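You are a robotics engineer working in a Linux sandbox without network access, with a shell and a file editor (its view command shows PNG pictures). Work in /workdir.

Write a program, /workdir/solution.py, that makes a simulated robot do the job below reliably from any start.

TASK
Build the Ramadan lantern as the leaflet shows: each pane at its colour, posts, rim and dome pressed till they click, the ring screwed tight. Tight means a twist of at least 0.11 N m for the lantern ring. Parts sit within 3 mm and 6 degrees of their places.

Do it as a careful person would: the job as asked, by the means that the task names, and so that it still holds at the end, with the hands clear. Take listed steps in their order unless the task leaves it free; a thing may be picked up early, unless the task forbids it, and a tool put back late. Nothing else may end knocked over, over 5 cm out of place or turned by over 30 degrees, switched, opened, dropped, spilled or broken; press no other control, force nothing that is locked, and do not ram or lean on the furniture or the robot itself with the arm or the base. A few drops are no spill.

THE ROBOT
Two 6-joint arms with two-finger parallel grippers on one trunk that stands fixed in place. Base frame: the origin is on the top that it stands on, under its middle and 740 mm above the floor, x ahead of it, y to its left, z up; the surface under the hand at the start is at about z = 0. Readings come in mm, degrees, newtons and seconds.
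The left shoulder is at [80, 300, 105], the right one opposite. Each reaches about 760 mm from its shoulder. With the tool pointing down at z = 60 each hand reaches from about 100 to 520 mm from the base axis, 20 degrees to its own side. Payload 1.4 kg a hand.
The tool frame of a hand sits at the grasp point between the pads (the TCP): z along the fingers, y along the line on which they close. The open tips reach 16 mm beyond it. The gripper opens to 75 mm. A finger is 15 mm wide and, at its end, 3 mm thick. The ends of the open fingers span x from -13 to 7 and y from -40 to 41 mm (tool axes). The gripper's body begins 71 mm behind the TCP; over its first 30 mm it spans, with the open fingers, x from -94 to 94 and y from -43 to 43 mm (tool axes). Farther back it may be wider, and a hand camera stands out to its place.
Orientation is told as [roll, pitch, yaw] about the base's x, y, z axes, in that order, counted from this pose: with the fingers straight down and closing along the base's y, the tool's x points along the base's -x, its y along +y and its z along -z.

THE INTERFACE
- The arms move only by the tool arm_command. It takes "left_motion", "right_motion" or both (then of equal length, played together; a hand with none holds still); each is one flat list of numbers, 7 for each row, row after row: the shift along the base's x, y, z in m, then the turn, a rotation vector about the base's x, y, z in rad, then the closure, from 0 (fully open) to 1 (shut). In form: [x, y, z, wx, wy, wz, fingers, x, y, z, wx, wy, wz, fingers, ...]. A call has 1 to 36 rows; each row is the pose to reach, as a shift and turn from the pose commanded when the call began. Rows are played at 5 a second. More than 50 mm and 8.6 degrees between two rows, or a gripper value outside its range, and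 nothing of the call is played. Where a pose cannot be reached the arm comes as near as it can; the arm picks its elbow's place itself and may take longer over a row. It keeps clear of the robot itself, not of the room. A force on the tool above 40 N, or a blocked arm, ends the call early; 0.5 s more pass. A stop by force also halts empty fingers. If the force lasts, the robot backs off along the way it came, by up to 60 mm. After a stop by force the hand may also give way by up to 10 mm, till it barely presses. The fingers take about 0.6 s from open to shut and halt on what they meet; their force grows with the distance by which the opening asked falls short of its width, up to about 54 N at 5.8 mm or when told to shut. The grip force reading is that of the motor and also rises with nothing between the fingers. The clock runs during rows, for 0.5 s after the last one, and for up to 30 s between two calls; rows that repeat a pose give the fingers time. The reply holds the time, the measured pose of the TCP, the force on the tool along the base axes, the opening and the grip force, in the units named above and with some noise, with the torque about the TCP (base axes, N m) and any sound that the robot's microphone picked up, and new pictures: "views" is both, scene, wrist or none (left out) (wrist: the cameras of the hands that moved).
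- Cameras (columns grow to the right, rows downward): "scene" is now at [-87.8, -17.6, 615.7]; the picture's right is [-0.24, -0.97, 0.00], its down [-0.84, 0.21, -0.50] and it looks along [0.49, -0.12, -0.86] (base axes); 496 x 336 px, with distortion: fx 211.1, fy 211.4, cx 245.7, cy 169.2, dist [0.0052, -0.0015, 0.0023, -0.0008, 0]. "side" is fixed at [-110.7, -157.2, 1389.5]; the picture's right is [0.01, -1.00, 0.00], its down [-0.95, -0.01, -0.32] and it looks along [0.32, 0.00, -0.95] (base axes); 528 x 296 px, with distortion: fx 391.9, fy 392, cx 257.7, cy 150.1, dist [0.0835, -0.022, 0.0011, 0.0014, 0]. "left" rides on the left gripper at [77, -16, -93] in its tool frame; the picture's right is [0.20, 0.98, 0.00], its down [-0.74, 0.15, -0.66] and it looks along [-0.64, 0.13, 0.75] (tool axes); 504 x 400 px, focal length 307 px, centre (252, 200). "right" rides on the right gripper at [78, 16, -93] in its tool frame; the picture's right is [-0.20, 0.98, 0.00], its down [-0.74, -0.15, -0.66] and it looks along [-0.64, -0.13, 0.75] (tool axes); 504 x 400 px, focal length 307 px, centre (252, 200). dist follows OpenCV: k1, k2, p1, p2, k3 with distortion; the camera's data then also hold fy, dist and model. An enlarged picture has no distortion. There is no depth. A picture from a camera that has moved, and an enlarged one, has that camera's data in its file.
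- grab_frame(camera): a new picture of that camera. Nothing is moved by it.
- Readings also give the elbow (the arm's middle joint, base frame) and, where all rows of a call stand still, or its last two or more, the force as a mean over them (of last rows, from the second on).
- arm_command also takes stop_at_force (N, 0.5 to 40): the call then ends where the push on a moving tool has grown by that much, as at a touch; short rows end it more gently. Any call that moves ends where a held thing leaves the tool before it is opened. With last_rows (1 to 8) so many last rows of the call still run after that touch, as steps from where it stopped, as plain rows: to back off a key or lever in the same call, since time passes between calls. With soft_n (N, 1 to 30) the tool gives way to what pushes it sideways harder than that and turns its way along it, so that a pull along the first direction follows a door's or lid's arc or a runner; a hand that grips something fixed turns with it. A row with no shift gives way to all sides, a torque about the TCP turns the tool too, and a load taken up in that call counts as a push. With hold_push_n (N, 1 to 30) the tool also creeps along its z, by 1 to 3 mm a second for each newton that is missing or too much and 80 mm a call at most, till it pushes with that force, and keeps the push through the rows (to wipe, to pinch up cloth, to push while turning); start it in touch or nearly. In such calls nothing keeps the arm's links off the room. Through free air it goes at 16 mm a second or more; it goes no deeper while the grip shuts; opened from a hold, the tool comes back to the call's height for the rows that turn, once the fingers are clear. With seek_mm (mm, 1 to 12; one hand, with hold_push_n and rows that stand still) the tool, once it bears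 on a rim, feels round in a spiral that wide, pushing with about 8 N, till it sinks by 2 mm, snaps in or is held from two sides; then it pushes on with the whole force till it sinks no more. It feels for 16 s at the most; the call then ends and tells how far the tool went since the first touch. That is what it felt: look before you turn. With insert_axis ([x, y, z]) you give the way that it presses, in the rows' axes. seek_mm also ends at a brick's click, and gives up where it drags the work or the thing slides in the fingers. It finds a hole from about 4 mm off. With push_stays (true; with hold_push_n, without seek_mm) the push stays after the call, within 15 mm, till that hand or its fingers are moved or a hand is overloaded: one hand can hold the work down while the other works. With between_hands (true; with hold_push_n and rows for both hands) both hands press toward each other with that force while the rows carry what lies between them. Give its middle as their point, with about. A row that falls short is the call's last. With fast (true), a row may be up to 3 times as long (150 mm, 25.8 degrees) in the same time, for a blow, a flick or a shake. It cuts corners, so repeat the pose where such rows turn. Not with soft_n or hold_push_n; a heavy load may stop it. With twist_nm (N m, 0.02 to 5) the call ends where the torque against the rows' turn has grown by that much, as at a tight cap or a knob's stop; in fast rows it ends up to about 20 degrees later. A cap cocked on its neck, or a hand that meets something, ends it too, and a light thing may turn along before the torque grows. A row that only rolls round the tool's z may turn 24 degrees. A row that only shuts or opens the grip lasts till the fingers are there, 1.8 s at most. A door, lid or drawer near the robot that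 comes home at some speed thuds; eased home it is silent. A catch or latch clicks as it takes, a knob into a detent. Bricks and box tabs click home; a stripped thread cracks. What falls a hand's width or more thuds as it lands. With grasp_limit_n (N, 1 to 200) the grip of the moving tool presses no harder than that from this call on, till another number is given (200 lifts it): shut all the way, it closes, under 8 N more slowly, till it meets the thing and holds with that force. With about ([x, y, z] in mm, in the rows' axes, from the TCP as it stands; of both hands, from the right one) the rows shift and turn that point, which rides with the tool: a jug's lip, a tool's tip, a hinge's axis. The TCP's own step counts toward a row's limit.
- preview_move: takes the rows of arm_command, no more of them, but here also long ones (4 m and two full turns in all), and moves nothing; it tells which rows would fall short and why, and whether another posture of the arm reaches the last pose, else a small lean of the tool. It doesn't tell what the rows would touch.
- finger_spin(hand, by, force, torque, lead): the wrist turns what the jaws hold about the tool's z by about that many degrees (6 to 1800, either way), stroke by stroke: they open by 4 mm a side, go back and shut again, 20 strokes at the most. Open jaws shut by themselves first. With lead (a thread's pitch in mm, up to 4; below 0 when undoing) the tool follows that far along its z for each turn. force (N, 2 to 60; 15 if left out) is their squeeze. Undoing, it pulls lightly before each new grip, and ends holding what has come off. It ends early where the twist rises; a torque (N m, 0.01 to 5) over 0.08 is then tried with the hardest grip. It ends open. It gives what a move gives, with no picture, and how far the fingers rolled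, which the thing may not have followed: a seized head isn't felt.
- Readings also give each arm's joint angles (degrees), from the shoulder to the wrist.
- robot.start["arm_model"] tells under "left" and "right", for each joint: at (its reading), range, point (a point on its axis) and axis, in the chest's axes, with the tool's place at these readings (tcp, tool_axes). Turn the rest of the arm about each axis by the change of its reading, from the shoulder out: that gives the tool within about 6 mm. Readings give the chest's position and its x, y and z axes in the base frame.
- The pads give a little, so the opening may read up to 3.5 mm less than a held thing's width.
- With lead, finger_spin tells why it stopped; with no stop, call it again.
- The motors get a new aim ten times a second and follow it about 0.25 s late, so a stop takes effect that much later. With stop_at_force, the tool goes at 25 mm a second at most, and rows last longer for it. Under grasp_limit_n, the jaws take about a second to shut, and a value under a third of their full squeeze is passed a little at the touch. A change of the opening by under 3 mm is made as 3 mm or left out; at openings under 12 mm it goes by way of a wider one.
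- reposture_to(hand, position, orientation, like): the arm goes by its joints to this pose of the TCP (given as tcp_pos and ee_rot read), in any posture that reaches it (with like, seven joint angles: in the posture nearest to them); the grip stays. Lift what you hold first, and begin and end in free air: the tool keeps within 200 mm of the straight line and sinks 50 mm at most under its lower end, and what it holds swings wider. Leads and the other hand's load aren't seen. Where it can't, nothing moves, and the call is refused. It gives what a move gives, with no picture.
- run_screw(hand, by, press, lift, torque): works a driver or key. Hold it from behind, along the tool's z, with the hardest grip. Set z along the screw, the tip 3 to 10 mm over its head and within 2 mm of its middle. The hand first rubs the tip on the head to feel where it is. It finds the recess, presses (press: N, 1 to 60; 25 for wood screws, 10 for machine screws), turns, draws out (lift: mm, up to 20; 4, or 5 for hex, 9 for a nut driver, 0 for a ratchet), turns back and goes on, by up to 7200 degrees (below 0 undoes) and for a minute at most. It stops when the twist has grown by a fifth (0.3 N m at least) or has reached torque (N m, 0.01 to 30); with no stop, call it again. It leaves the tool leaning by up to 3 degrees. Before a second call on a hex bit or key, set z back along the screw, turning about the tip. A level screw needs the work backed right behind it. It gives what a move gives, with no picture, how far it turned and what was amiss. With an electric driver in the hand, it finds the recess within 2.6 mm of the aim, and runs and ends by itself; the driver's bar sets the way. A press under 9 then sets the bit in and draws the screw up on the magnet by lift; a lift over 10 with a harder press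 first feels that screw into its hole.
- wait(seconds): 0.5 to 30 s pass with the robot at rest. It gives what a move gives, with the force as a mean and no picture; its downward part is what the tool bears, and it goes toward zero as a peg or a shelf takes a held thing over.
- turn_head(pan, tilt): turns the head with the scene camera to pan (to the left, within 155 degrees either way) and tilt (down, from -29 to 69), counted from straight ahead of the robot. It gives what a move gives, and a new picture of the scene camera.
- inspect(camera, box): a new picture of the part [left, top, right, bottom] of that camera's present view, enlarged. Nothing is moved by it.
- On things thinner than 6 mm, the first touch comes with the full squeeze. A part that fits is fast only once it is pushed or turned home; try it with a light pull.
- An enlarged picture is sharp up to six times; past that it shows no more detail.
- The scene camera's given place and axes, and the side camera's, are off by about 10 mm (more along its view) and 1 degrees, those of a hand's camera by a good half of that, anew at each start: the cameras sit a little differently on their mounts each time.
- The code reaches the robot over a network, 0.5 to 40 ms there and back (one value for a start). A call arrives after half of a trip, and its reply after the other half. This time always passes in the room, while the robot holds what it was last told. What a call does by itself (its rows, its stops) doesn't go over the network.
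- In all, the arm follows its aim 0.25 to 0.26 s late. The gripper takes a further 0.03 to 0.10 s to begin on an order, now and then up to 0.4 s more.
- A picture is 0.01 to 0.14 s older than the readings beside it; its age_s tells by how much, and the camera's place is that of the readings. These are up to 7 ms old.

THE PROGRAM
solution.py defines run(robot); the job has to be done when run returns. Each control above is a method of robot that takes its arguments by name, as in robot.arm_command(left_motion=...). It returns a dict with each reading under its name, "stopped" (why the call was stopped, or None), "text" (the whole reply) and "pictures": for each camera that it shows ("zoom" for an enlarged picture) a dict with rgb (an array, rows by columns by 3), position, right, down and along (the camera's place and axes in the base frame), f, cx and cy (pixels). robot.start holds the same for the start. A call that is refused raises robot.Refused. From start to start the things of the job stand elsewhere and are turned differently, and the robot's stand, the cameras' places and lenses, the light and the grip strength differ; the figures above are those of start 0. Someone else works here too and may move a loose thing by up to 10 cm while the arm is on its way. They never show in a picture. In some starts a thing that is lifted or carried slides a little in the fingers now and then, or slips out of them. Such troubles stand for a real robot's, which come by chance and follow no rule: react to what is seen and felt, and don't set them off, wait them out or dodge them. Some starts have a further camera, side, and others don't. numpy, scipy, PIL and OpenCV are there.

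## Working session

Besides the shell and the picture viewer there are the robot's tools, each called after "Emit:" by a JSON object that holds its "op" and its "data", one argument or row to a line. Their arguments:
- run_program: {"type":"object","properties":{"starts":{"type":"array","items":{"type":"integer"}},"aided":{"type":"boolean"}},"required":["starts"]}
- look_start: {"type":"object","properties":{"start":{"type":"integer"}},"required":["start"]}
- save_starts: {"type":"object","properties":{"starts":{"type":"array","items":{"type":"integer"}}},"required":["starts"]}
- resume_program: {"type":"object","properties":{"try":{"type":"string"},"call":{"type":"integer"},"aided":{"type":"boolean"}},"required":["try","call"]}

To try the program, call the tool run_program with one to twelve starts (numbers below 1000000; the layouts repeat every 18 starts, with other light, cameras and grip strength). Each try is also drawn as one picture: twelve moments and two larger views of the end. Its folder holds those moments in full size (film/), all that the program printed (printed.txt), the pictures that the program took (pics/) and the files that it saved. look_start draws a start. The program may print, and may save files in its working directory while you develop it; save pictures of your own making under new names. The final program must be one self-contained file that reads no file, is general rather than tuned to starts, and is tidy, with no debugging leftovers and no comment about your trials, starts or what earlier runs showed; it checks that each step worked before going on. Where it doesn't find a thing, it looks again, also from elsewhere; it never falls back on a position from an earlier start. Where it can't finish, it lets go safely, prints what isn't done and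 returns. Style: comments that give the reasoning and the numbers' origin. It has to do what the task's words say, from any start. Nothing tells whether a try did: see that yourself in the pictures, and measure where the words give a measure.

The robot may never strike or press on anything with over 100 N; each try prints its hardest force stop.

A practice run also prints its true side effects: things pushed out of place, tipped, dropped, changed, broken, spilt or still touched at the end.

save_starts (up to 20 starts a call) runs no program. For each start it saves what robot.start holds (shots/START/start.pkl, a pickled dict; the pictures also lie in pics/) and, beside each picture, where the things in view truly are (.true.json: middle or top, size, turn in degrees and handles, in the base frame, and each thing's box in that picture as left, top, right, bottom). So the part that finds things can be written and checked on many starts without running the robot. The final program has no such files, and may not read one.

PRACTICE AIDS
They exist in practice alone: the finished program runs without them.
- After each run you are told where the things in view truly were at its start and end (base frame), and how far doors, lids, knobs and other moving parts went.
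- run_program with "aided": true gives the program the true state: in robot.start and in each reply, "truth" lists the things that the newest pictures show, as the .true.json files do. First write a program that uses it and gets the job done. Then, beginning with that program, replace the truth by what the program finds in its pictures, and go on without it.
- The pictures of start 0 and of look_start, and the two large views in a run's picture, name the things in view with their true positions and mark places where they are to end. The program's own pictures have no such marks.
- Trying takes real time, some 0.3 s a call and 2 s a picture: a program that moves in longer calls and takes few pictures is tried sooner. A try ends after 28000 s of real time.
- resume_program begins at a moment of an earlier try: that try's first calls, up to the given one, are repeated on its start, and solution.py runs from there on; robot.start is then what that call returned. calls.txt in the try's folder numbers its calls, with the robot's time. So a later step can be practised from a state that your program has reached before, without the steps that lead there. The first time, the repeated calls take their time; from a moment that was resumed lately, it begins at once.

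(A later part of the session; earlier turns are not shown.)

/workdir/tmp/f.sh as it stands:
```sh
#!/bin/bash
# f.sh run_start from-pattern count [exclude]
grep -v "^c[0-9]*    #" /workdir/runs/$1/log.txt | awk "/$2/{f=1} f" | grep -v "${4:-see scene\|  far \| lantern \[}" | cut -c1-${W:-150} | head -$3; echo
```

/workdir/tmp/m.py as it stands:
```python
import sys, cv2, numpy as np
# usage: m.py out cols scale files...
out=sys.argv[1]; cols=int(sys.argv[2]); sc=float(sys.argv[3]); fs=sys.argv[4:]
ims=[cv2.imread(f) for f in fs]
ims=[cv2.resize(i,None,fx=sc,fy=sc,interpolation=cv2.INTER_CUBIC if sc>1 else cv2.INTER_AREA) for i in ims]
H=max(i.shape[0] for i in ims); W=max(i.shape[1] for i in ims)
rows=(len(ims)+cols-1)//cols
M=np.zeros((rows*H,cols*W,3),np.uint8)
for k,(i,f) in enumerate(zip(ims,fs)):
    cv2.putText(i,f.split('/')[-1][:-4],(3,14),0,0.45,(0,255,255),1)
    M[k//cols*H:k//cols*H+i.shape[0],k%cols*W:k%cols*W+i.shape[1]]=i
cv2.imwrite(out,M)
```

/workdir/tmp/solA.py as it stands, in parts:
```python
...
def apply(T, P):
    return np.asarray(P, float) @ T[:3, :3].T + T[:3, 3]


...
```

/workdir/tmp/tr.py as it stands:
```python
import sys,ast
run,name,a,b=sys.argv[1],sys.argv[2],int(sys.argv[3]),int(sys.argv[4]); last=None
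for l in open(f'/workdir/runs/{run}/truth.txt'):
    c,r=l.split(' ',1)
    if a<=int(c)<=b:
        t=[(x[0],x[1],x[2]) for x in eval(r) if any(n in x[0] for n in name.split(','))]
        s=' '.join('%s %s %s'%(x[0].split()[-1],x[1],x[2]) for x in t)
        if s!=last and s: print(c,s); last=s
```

View /workdir/tmp/a.png

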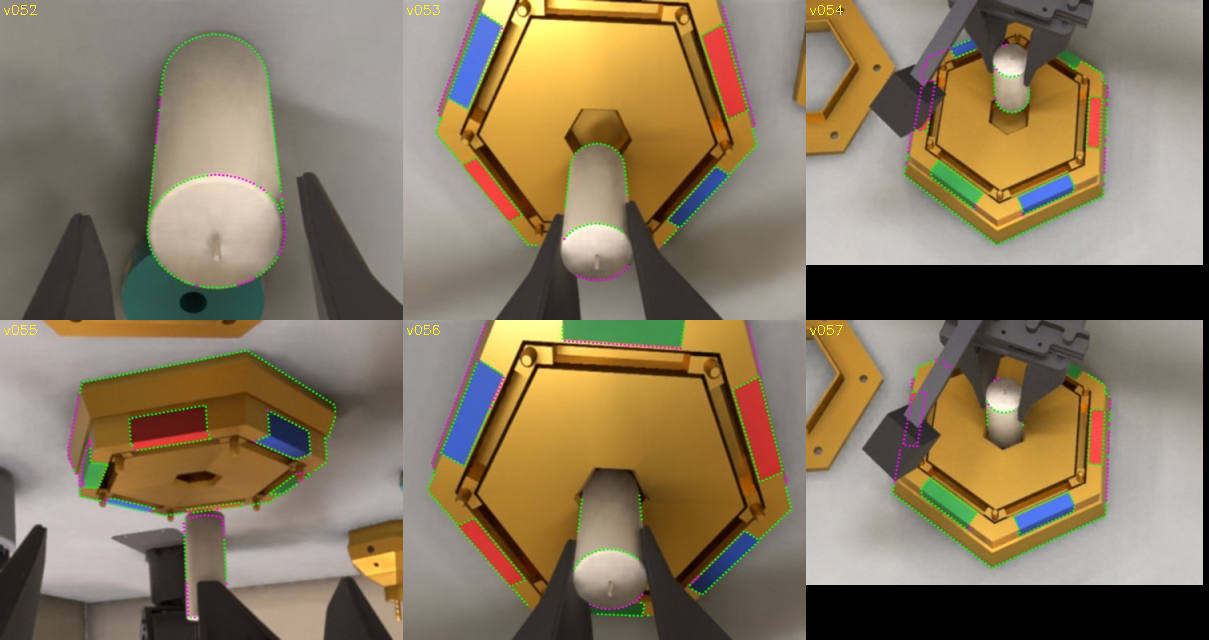

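```bash
cd /workdir && cat > tmp/e1.py <<'E'
import re,sys,glob,numpy as np
from scipy.spatial.transform import Rotation as R
H=dict(candle=29,pane=51,post=49,rim=8,crown=6)
np.set_printoptions(precision=1,suppress=True,linewidth=200)
def nums(s): return [float(x) for x in re.findall(r'-?\d+\.?\d*',s)]
for d in sorted(glob.glob('/workdir/runs/%s_*'%sys.argv[1])):
    T={int(l.split(' ',1)[0]):l.split(' ',1)[1] for l in open(d+'/truth.txt')}; part=None; yaw=0; E={}
    for l in open(d+'/log.txt'):
        c=int(l.split()[0][1:])
        if '===== set_part' in l: part=l.split()[-3]
        if 'see scene base' in l: yaw=nums(l.split('[')[1])[5]
        if ' held ' in l and 'rel' in l and part in H and c in T:
            rel=nums(l.split('rel')[1]); t=eval(T[c]); b=[x for x in t if 'base' in x[0]]
            if not b: continue
            b=np.array(b[0][1])-(0,0,19); est=R.from_euler('z',yaw,degrees=True).apply(np.array(rel[:3])+R.from_euler('xyz',rel[3:],degrees=True).apply([0,0,H[part]]))
            ps=[np.array(x[1])-b for x in t if part in x[0]]
            if ps: e=min((est-p for p in ps),key=np.linalg.norm); E.setdefault(part,[]).append(e)
    print(d[-2:],' | '.join('%s %d xy%.1f/%.1f z%+.1f/%.1f'%(k,len(v),np.median(np.hypot(*np.array(v).T[:2])),np.percentile(np.hypot(*np.array(v).T[:2]),90),np.median(np.array(v)[:,2]),np.percentile(np.abs(np.array(v)[:,2]),90)) for k,v in E.items()))
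E
python3 tmp/e1.py 039
```

```text
36 candle 3 xy0.3/0.6 z+1.7/1.9 | pane 57 xy2.3/2.9 z+0.5/1.0 | post 25 xy1.5/2.4 z+0.5/1.3 | rim 5 xy0.9/1.5 z+1.5/1.8 | crown 3 xy0.5/0.6 z+1.2/1.2
37 candle 20 xy0.7/1.0 z+2.7/5.4 | pane 22 xy1.2/1.7 z+0.7/1.1 | post 22 xy1.0/2.1 z-0.4/1.8 | rim 33 xy0.6/1.2 z+0.4/1.0
39 pane 20 xy1.1/1.6 z+0.8/1.3 | post 55 xy25.7/47.6 z-7.0/21.8
40 candle 34 xy0.5/0.7 z+4.9/5.8 | pane 22 xy1.4/2.3 z+0.6/1.3 | post 22 xy1.5/2.8 z-0.5/2.4 | rim 36 xy0.7/1.7 z+0.9/1.3
41 
42 
43 candle 3 xy0.4/1.6 z+1.5/1.7 | pane 28 xy0.7/1.2 z+0.4/1.1 | post 18 xy0.7/1.1 z+0.5/1.1 | rim 3 xy0.7/0.8 z+0.4/0.5 | crown 22 xy2.6/3.3 z-4.4/6.0
45 
46 pane 27 xy1.0/1.5 z+0.5/1.2 | post 23 xy1.2/2.3 z-0.2/2.4 | rim 38 xy0.9/1.3 z+1.0/1.7
49 candle 38 xy0.8/1.2 z+5.6/6.2 | pane 21 xy0.7/1.7 z+1.0/1.6 | post 60 xy8.1/47.8 z-0.3/23.4
51 pane 21 xy1.1/1.6 z+0.4/1.3 | post 63 xy23.4/47.9 z-13.2/20.6
53 candle 9 xy0.7/1.5 z+5.4/5.7 | pane 30 xy0.7/1.3 z+0.9/7.1 | post 22 xy0.9/1.3 z+0.6/1.2 | rim 3 xy0.4/0.5 z+1.1/1.4 | crown 3 xy0.8/1.3 z+1.3/1.4
```

```bash
cd /workdir && n=$(grep -n "TROUBLE post" runs/039_start39/log.txt | head -1 | cut -d: -f1); c=$(head -$n runs/039_start39/log.txt | grep "=====" | tail -1 | cut -d' ' -f1); tmp/f.sh 039_start39 "^$c =====" 26; a=${c#c}; python3 tmp/tr.py 039_start39 post $((a+8)) $((a+32)) | python3 -c "
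import sys,re
last=set()
for l in sys.stdin:
    c,r=l.split(' ',1); s=set(re.findall(r'\[.*?\]',r)); print(c,*sorted(s-last)[:2]); last=s"
```

```text
c418 ===== set_part post 0 514.30 
c423 grasp post 35.65 left [-2.7 0 107.5 180 20 180.] [-32.4 36.2 59.6 64.3 1.3 3.5] 
c425 see left post [456.6 49.1 2.4 0.2 0.1 -28.7] [0.5 -0.7 -2.3 0.1 0 0.] 1.00 95 #214@425
c427 see left post [456.5 49 2.1 0.2 -0.4 -28.7] [-0.06 -0.25 -0.33 0.07 -0.51 0.] 1.00 105 #215@427
c431 at grasp [3.8 -1.9 -0.2 -0 0.7 0.1] 
c432 closed 3.00 55.50 
c433 lifted 3.00 
c435 watch 4 40 [0.22 0.85 -0.48] 1.49 1.00 
c439 held 0 [-0.4 -0.39 1.04] [-0.44 -1.83 0.13] 0.57 123 rel [39 -58.8 41.2 1.3 -1.4 30.1] 
c443 held 0 [0.67 -0.02 0.05] [-0.01 -0.76 0.01] 0.43 78 rel [29.8 -49.2 41.2 -0.5 -0.9 29.4] 
c445 hover 1.69 [0.53 -0.08 1.01 -0.08 -0.1 -0.14] 
c446 peck [0 0.] 3.97 [0.8 -1.2 -4 -0.2 -0.1 0.2] [1.3 -1.3 0.8] 
c447 press 12 False [1.13 -1.65 0.91 -0.23 -0.07 0.47] [1 -1.3 13.2] 3.00 
c448 press 24 False [0.03 -0.26 -1.75 0.03 0.01 0.71] [1.4 -0.1 21.] 3.00 
c454 held 0 [0.01 -0.01 -0.19] [-0.18 -0.65 0.06] 0.45 62 rel [29.9 -47.6 38.4 0.2 -0.3 30.] 
c456 hover 3.35 [-0.27 1.08 0.68 0.09 -0.02 0.06] 
c459 held 0 [-0.28 0 0.15] [-0.2 -0.44 0.06] 0.47 66 rel [29.4 -46.9 42.7 0.1 -0.5 30.5] 
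c461 hover 2.84 [-0.34 -0.82 -0.82 -0.1 0.12 -0.13] 
c462 peck [0 0.] 4.48 [-1.3 0.7 -6.1 0.2 0.4 -0.] [0.9 -1.4 -0.2] 
c463 press 12 False [-2.6 2.5 -2.2 0.4 0.4 -0.] [0.5 0.1 9.9] 3.00 
c464 press 24 False [1 2.6 -4.6 0.4 -0.2 0.2] [1.2 -0.9 20.8] 3.00 
c470 held 0 [-0.47 0.06 -0.27] [-0.48 -0.47 0.15] 0.47 87 rel [30 -49.1 40.9 0.7 -0.5 29.6] 
c470 hover 0.74 [-0.71 0.12 -0.14 0.73 -0.51 -0.41] 
c471 peck [2.5 0.] 5.25 [2.7 -0.1 -5.8 0.1 0.1 -0.] [1.1 -1.7 -0.2] 
c472 press 12 False [1.7 1.4 -3 0.2 0.3 0.1] [1.4 -1.1 10.3] 3.00 
c473 press 24 False [2.1 2.5 -5.7 0.2 0.4 0.2] [-1.2 -0.9 21.3] 3.00 

426 [260.0, -22.0, 79.0] [288.0, 26.0, 79.0]
431 [453.0, 39.0, 54.0]
432 [453.0, 40.0, 54.0]
433 [449.0, 120.0, 54.0] [451.0, 80.0, 54.0]
435 [196.0, -35.0, 90.0]
440 [201.0, -21.0, 90.0]
444 [201.0, -21.0, 91.0]
445 [202.0, -22.0, 90.0]
446 [201.0, -22.0, 81.0]
447 [201.0, -22.0, 79.0]
448
449 [201.0, -23.0, 79.0]
450 [201.0, -23.0, 87.0]
```

```bash
cd /workdir && for s in 36 37 39 40 43 46 49 51 53; do echo -n "$s: "; awk '/===== set_part/{p=($4=="post")} p&&/at grasp/{gsub(/[\[\]]/,""); printf "(%.1f %.1f %.1f", $4,$5,$6; g=1} p&&g&&/ held /{for(i=1;i<=NF;i++) if($i=="rel") printf " s%.1f)", $(i-2); g=0} p&&/TROUBLE/{printf "!"}' runs/039_start$s/log.txt; echo; done; cd runs/039_start39; grep "^c44[123]" log.txt | cut -c1-120;  python3 ../../tmp/m.py /workdir/tmp/a.png 3 0.8 v215.jpg v21[6-9].jpg v220.jpg
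```

```text
36: (3.0 1.7 -0.0 s0.9)(1.5 -1.4 -2.2(0.6 -0.3 1.5 s0.9)(2.7 -0.4 -0.6 s0.9)(1.8 0.4 -1.5 s0.9)(1.9 -0.8 0.3 s0.9)(0.9 -1.6 0.1 s0.9)
37: (2.2 -0.5 2.8 s0.9)(1.8 -0.5 2.5 s0.9)(2.5 -0.5 1.0 s0.9)(1.9 -0.0 0.5 s0.9)(3.6 0.4 3.3 s0.9)(2.6 -0.6 0.3 s0.9)
39: (-0.5 0.1 0.5 s0.9)(2.4 0.6 1.6 s0.9)(3.8 -1.9 -0.2 s0.6)!!!!!
40: (4.3 -1.3 1.5 s1.0)(4.1 -0.5 3.0 s1.0)(0.6 1.4 -0.9 s0.9)(3.1 -0.6 2.4 s0.9)(-2.4 -0.6 -3.0 s0.8)(0.2 0.3 1.4 s0.8)
43: (2.8 0.2 1.3 s1.0)(2.8 0.5 0.2 s0.8)(3.6 0.0 2.0 s0.9)(1.8 1.2 0.4 s0.9)(4.1 0.7 1.2 s0.6)!!!(-2.2 0.9 -2.3 s1.0)
46: (2.5 0.9 1.4 s1.0)(0.3 -0.3 1.2 s0.3)(-1.9 0.5 -4.2 s0.8)(1.6 -0.1 1.1 s0.9)(-0.0 -0.7 0.7 s0.8)(-3.5 1.0 1.6 s0.9)
49: (2.1 3.9 0.6 s1.0)!!!(-1.4 -1.4 -1.7(-1.3 -1.7 1.6 s0.8)(2.9 1.3 0.3 s0.9)(2.9 0.4 -0.9 s0.9)(1.2 3.7 1.3 s0.8)(2.3 -0.4 0.1 s0.8)!!!!!
51: (2.6 0.1 -0.2 s0.8)(2.5 1.6 0.0 s0.9)(2.5 -0.8 0.0 s0.9)!!!!!
53: (3.9 -0.3 0.1 s0.9)(2.3 -0.4 0.4 s0.9)(1.8 0.5 -0.2 s0.9)(2.2 0.7 0.9 s0.9)(1.9 -0.1 -0.9 s0.9)(2.9 0.6 -0.5 s0.8)
c441 lantern [-0.55 -0.62 0.2] [0.23 -0.2 0.22] 0.82 132 
c442   far scene [0.39 0.25 0.32] 0.70 104 
c443   far right [0.3 -1.73 -1.64] 0.88 236 
c443 held 0 [0.67 -0.02 0.05] [-0.01 -0.76 0.01] 0.43 78 rel [29.8 -49.2 41.2 -0.5 -0.9 29.4] 
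c443    #219@441
c443    #220@442
c443    #221@443
```

View /workdir/tmp/a.png

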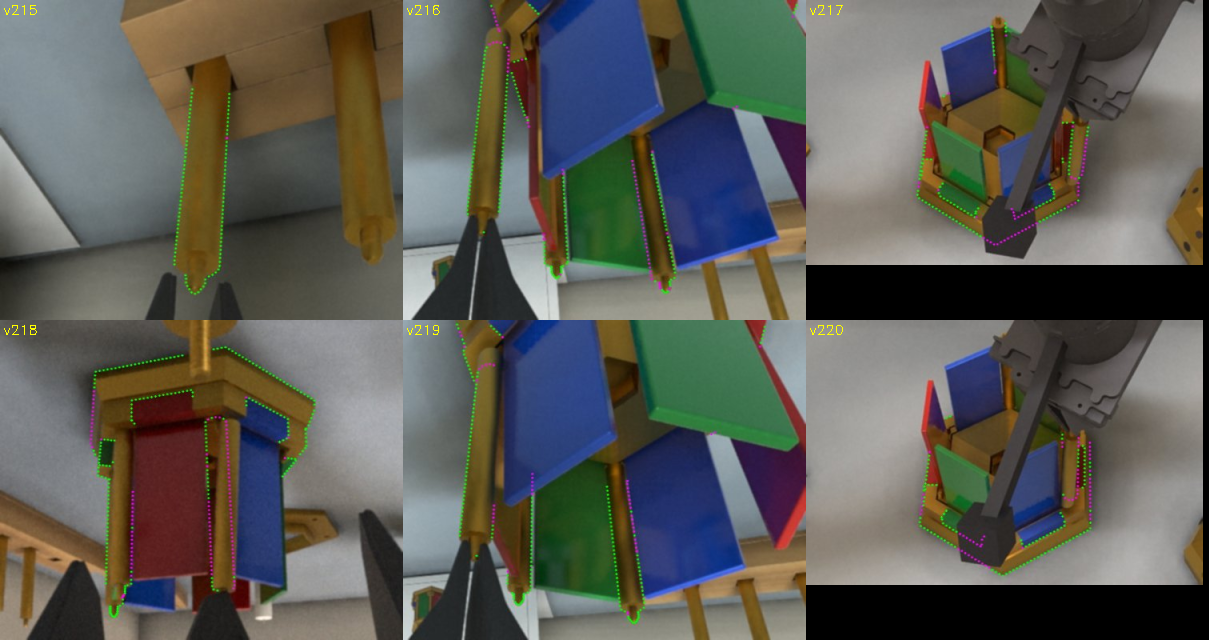

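```bash
cd /workdir && for s in 36 43 53 40 46; do echo "-- $s"; tmp/f.sh 039_start$s "set_part rim 0" 60 | grep "grasp rim\|at grasp\|peck\|press\|LEFT" | sed -n 2,8p | cut -c1-110; done; python3 tmp/tr.py 039_start37 rim,base 755 765;  python3 tmp/tr.py 039_start37 pane,post 757 757 | cut -c1-520
```

```text
-- 36
c948 grasp rim 40.88 right [1.1 -36 24.9 180 20 180.] [-76.3 -2 128.9 33.6 3.3 15.2] 
c953 at grasp [0.02 -0.55 -0.13 0.18 -0.28 -0.09] 
c967 peck [0 0.] 0.18 [0.22 0.39 -0.18 -0.19 -0.22 -0.09] [0.4 1.6 2.] 
c982 peck [0 0.] -2.56 [0.82 0.89 1.23 -0.02 -0.85 0.23] [0.3 0.8 5.1] 
c985 press 10 False [-1.6 2.2 1.9 -0.1 -0.1 0.] [0.6 1.8 12.5] 2.10 
c986 press 17 True [-2.1 2.6 0.7 -0.4 -0.4 0.2] [0.5 -0.4 17.2] 2.10 
c992 LEFT rim [0.92 1.05 0.85 -0.56 0.41 -0.44] 0.89 365 
-- 43
c629 grasp rim 33.30 left [1.1 36 24.9 180 20 180.] [-34.7 11.5 115.9 33.9 4.3 12.7] 
c635 at grasp [0.62 0.47 -0.23 -0.09 0.15 0.34] 
c647 peck [0 0.] 6.70 [0.1 0.9 -5.9 -0.1 0.2 -0.2] [-0.3 0.3 -0.5] 
c648 press 10 False [2.2 1.1 1.7 -0.6 -0.1 -0.2] [-0.1 -1.3 13.1] 2.20 
c649 press 17 True [3.5 0.9 1.6 -0.9 -0.4 -0.3] [-1.3 -0.1 17.7] 2.20 
c654 LEFT rim [-0.15 0.28 -0.19 -0.2 -0.11 -0.46] 0.88 338 
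c666 at grasp [-0.16 -0.07 -0.49 -0.04 0.04 -0.11] 
-- 53
c770 grasp rim 39.17 right [1.1 -36 24.9 180 20 180.] [-76.6 -1.2 128.5 33.3 4.4 15.6] 
c775 at grasp [0.21 -0.5 0.08 0.16 -0.01 -0.26] 
c789 peck [0 0.] 2.72 [-0.4 -0.2 -3.3 -0 -0.1 -0.] [1.2 2.4 0.3] 
c790 press 10 False [0.55 -0.84 2 -0.23 -0.95 0.32] [0.4 0.9 11.5] 2.00 
c791 press 17 True [1.7 -1.1 2.7 -0.3 -1.8 0.5] [-0.1 -0.7 16.2] 2.00 
c797 LEFT rim [0.07 0.11 1.07 0 0.07 0.23] 0.82 409 
c809 at grasp [1 -0.39 0.21 0.3 0.13 -0.11] 
-- 40
c880 grasp rim 34.84 left [1.1 -36 24.9 180 20 180.] [-36 -9.8 137.3 32.8 2.2 5.9] 
c886 at grasp [0.58 1.16 -0.31 -0.18 0.19 -0.11] 
c899 peck [0 0.] 3.16 [0 -1.2 -3.1 -0.4 -0.2 0.] [-0.8 -2.1 -0.5] 
c900 press 10 False [-0.7 -2.6 1.5 -0.9 -0.3 -0.1] [0.4 -1.8 10.7] 2.30 
c901 press 17 False [-1.1 -3 0.8 -1.2 -0.7 -0.2] [-0.8 -0.8 15.6] 2.30 
c902 press 24 False [-3.8 -2.9 -0.8 -1.3 -0.5 -0.3] [-0.8 -1.2 22.] 2.30 
c903 press 31 False [-3.9 -3 -2.5 -1.3 -0.6 -0.5] [-0.1 -2.5 27.8] 2.30 
-- 46
c705   TEXT ['hardest press of base, trunk or arm so far: 37 N', 'stops so far: 1'] 
c706 grasp rim 34.96 left [1.1 36 24.9 180 20 180.] [-29.9 -4.6 132.7 32.9 0.5 1.6] 
c707   TEXT ['hardest press of base, trunk or arm so far: 37 N', 'stops so far: 1'] 
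c709   TEXT ['hardest press of base, trunk or arm so far: 37 N', 'stops so far: 1'] 
c711   TEXT ['hardest press of base, trunk or arm so far: 37 N', 'stops so far: 1'] 
c712   TEXT ['hardest press of base, trunk or arm so far: 37 N', 'stops so far: 1'] 
c712 at grasp [-0.66 -0.79 -0.77 -0.07 0.04 0.11] 
755 base [217.0, 17.0, 19.0] 60.0 rim [218.0, 17.0, 137.0] -121.0
756 base [217.0, 17.0, 19.0] 60.0 rim [217.0, 16.0, 138.0] -121.0
757 base [217.0, 17.0, 19.0] 60.0 rim [217.0, 17.0, 131.0] -121.0
758 base [217.0, 17.0, 19.0] 60.0 rim [217.0, 17.0, 129.0] -121.0
762 base [217.0, 17.0, 19.0] 60.0 rim [217.0, 17.0, 130.0] -121.0
763 base [217.0, 17.0, 19.0] 60.0 rim [217.0, 17.0, 132.0] -121.0
764 base [217.0, 17.0, 19.0] 60.0 rim [218.0, 15.0, 141.0] -120.0
757 pane [175.0, 42.0, 67.0] -121.0 pane [175.0, -7.0, 67.0] -61.0 pane [218.0, 68.0, 67.0] 0.0 pane [258.0, -7.0, 67.0] -120.0 pane [259.0, 41.0, 67.0] -60.0 pane [216.0, -28.0, 67.0] 0.0 post [245.0, 66.0, 79.0] -90.0 post [189.0, 66.0, 79.0] -132.0 post [161.0, 18.0, 79.0] -31.0 post [189.0, -31.0, 79.0] -60.0 post [245.0, -31.0, 79.0] -74.0 post [273.0, 17.0, 79.0] -31.0
```

```bash
cd /workdir; wc -l dev/*.py
```

```text
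   180 dev/arm.py
    67 dev/body.py
   194 dev/cell.py
    86 dev/dbg.py
    32 dev/dv.py
   235 dev/find.py
   163 dev/geo.py
    65 dev/kin.py
    10 dev/main.py
    55 dev/makers.py
    66 dev/parts.py
   166 dev/room.py
   341 dev/see.py
   222 dev/sim.py
   342 dev/skills.py
   526 dev/steps.py
    29 dev/t1.py
    40 dev/t10.py
    47 dev/t11.py
    16 dev/t12.py
    20 dev/t13.py
    18 dev/t14.py
    10 dev/t15.py
    15 dev/t16.py
    29 dev/t17.py
    25 dev/t18.py
    30 dev/t19.py
    33 dev/t2.py
    16 dev/t20.py
    14 dev/t21.py
    19 dev/t3.py
    44 dev/t4.py
    24 dev/t5.py
    11 dev/t6.py
    26 dev/t7.py
    13 dev/t8.py
    28 dev/t9.py
    24 dev/tcom.py
    52 dev/x0.py
    34 dev/x1.py
  3367 total
```

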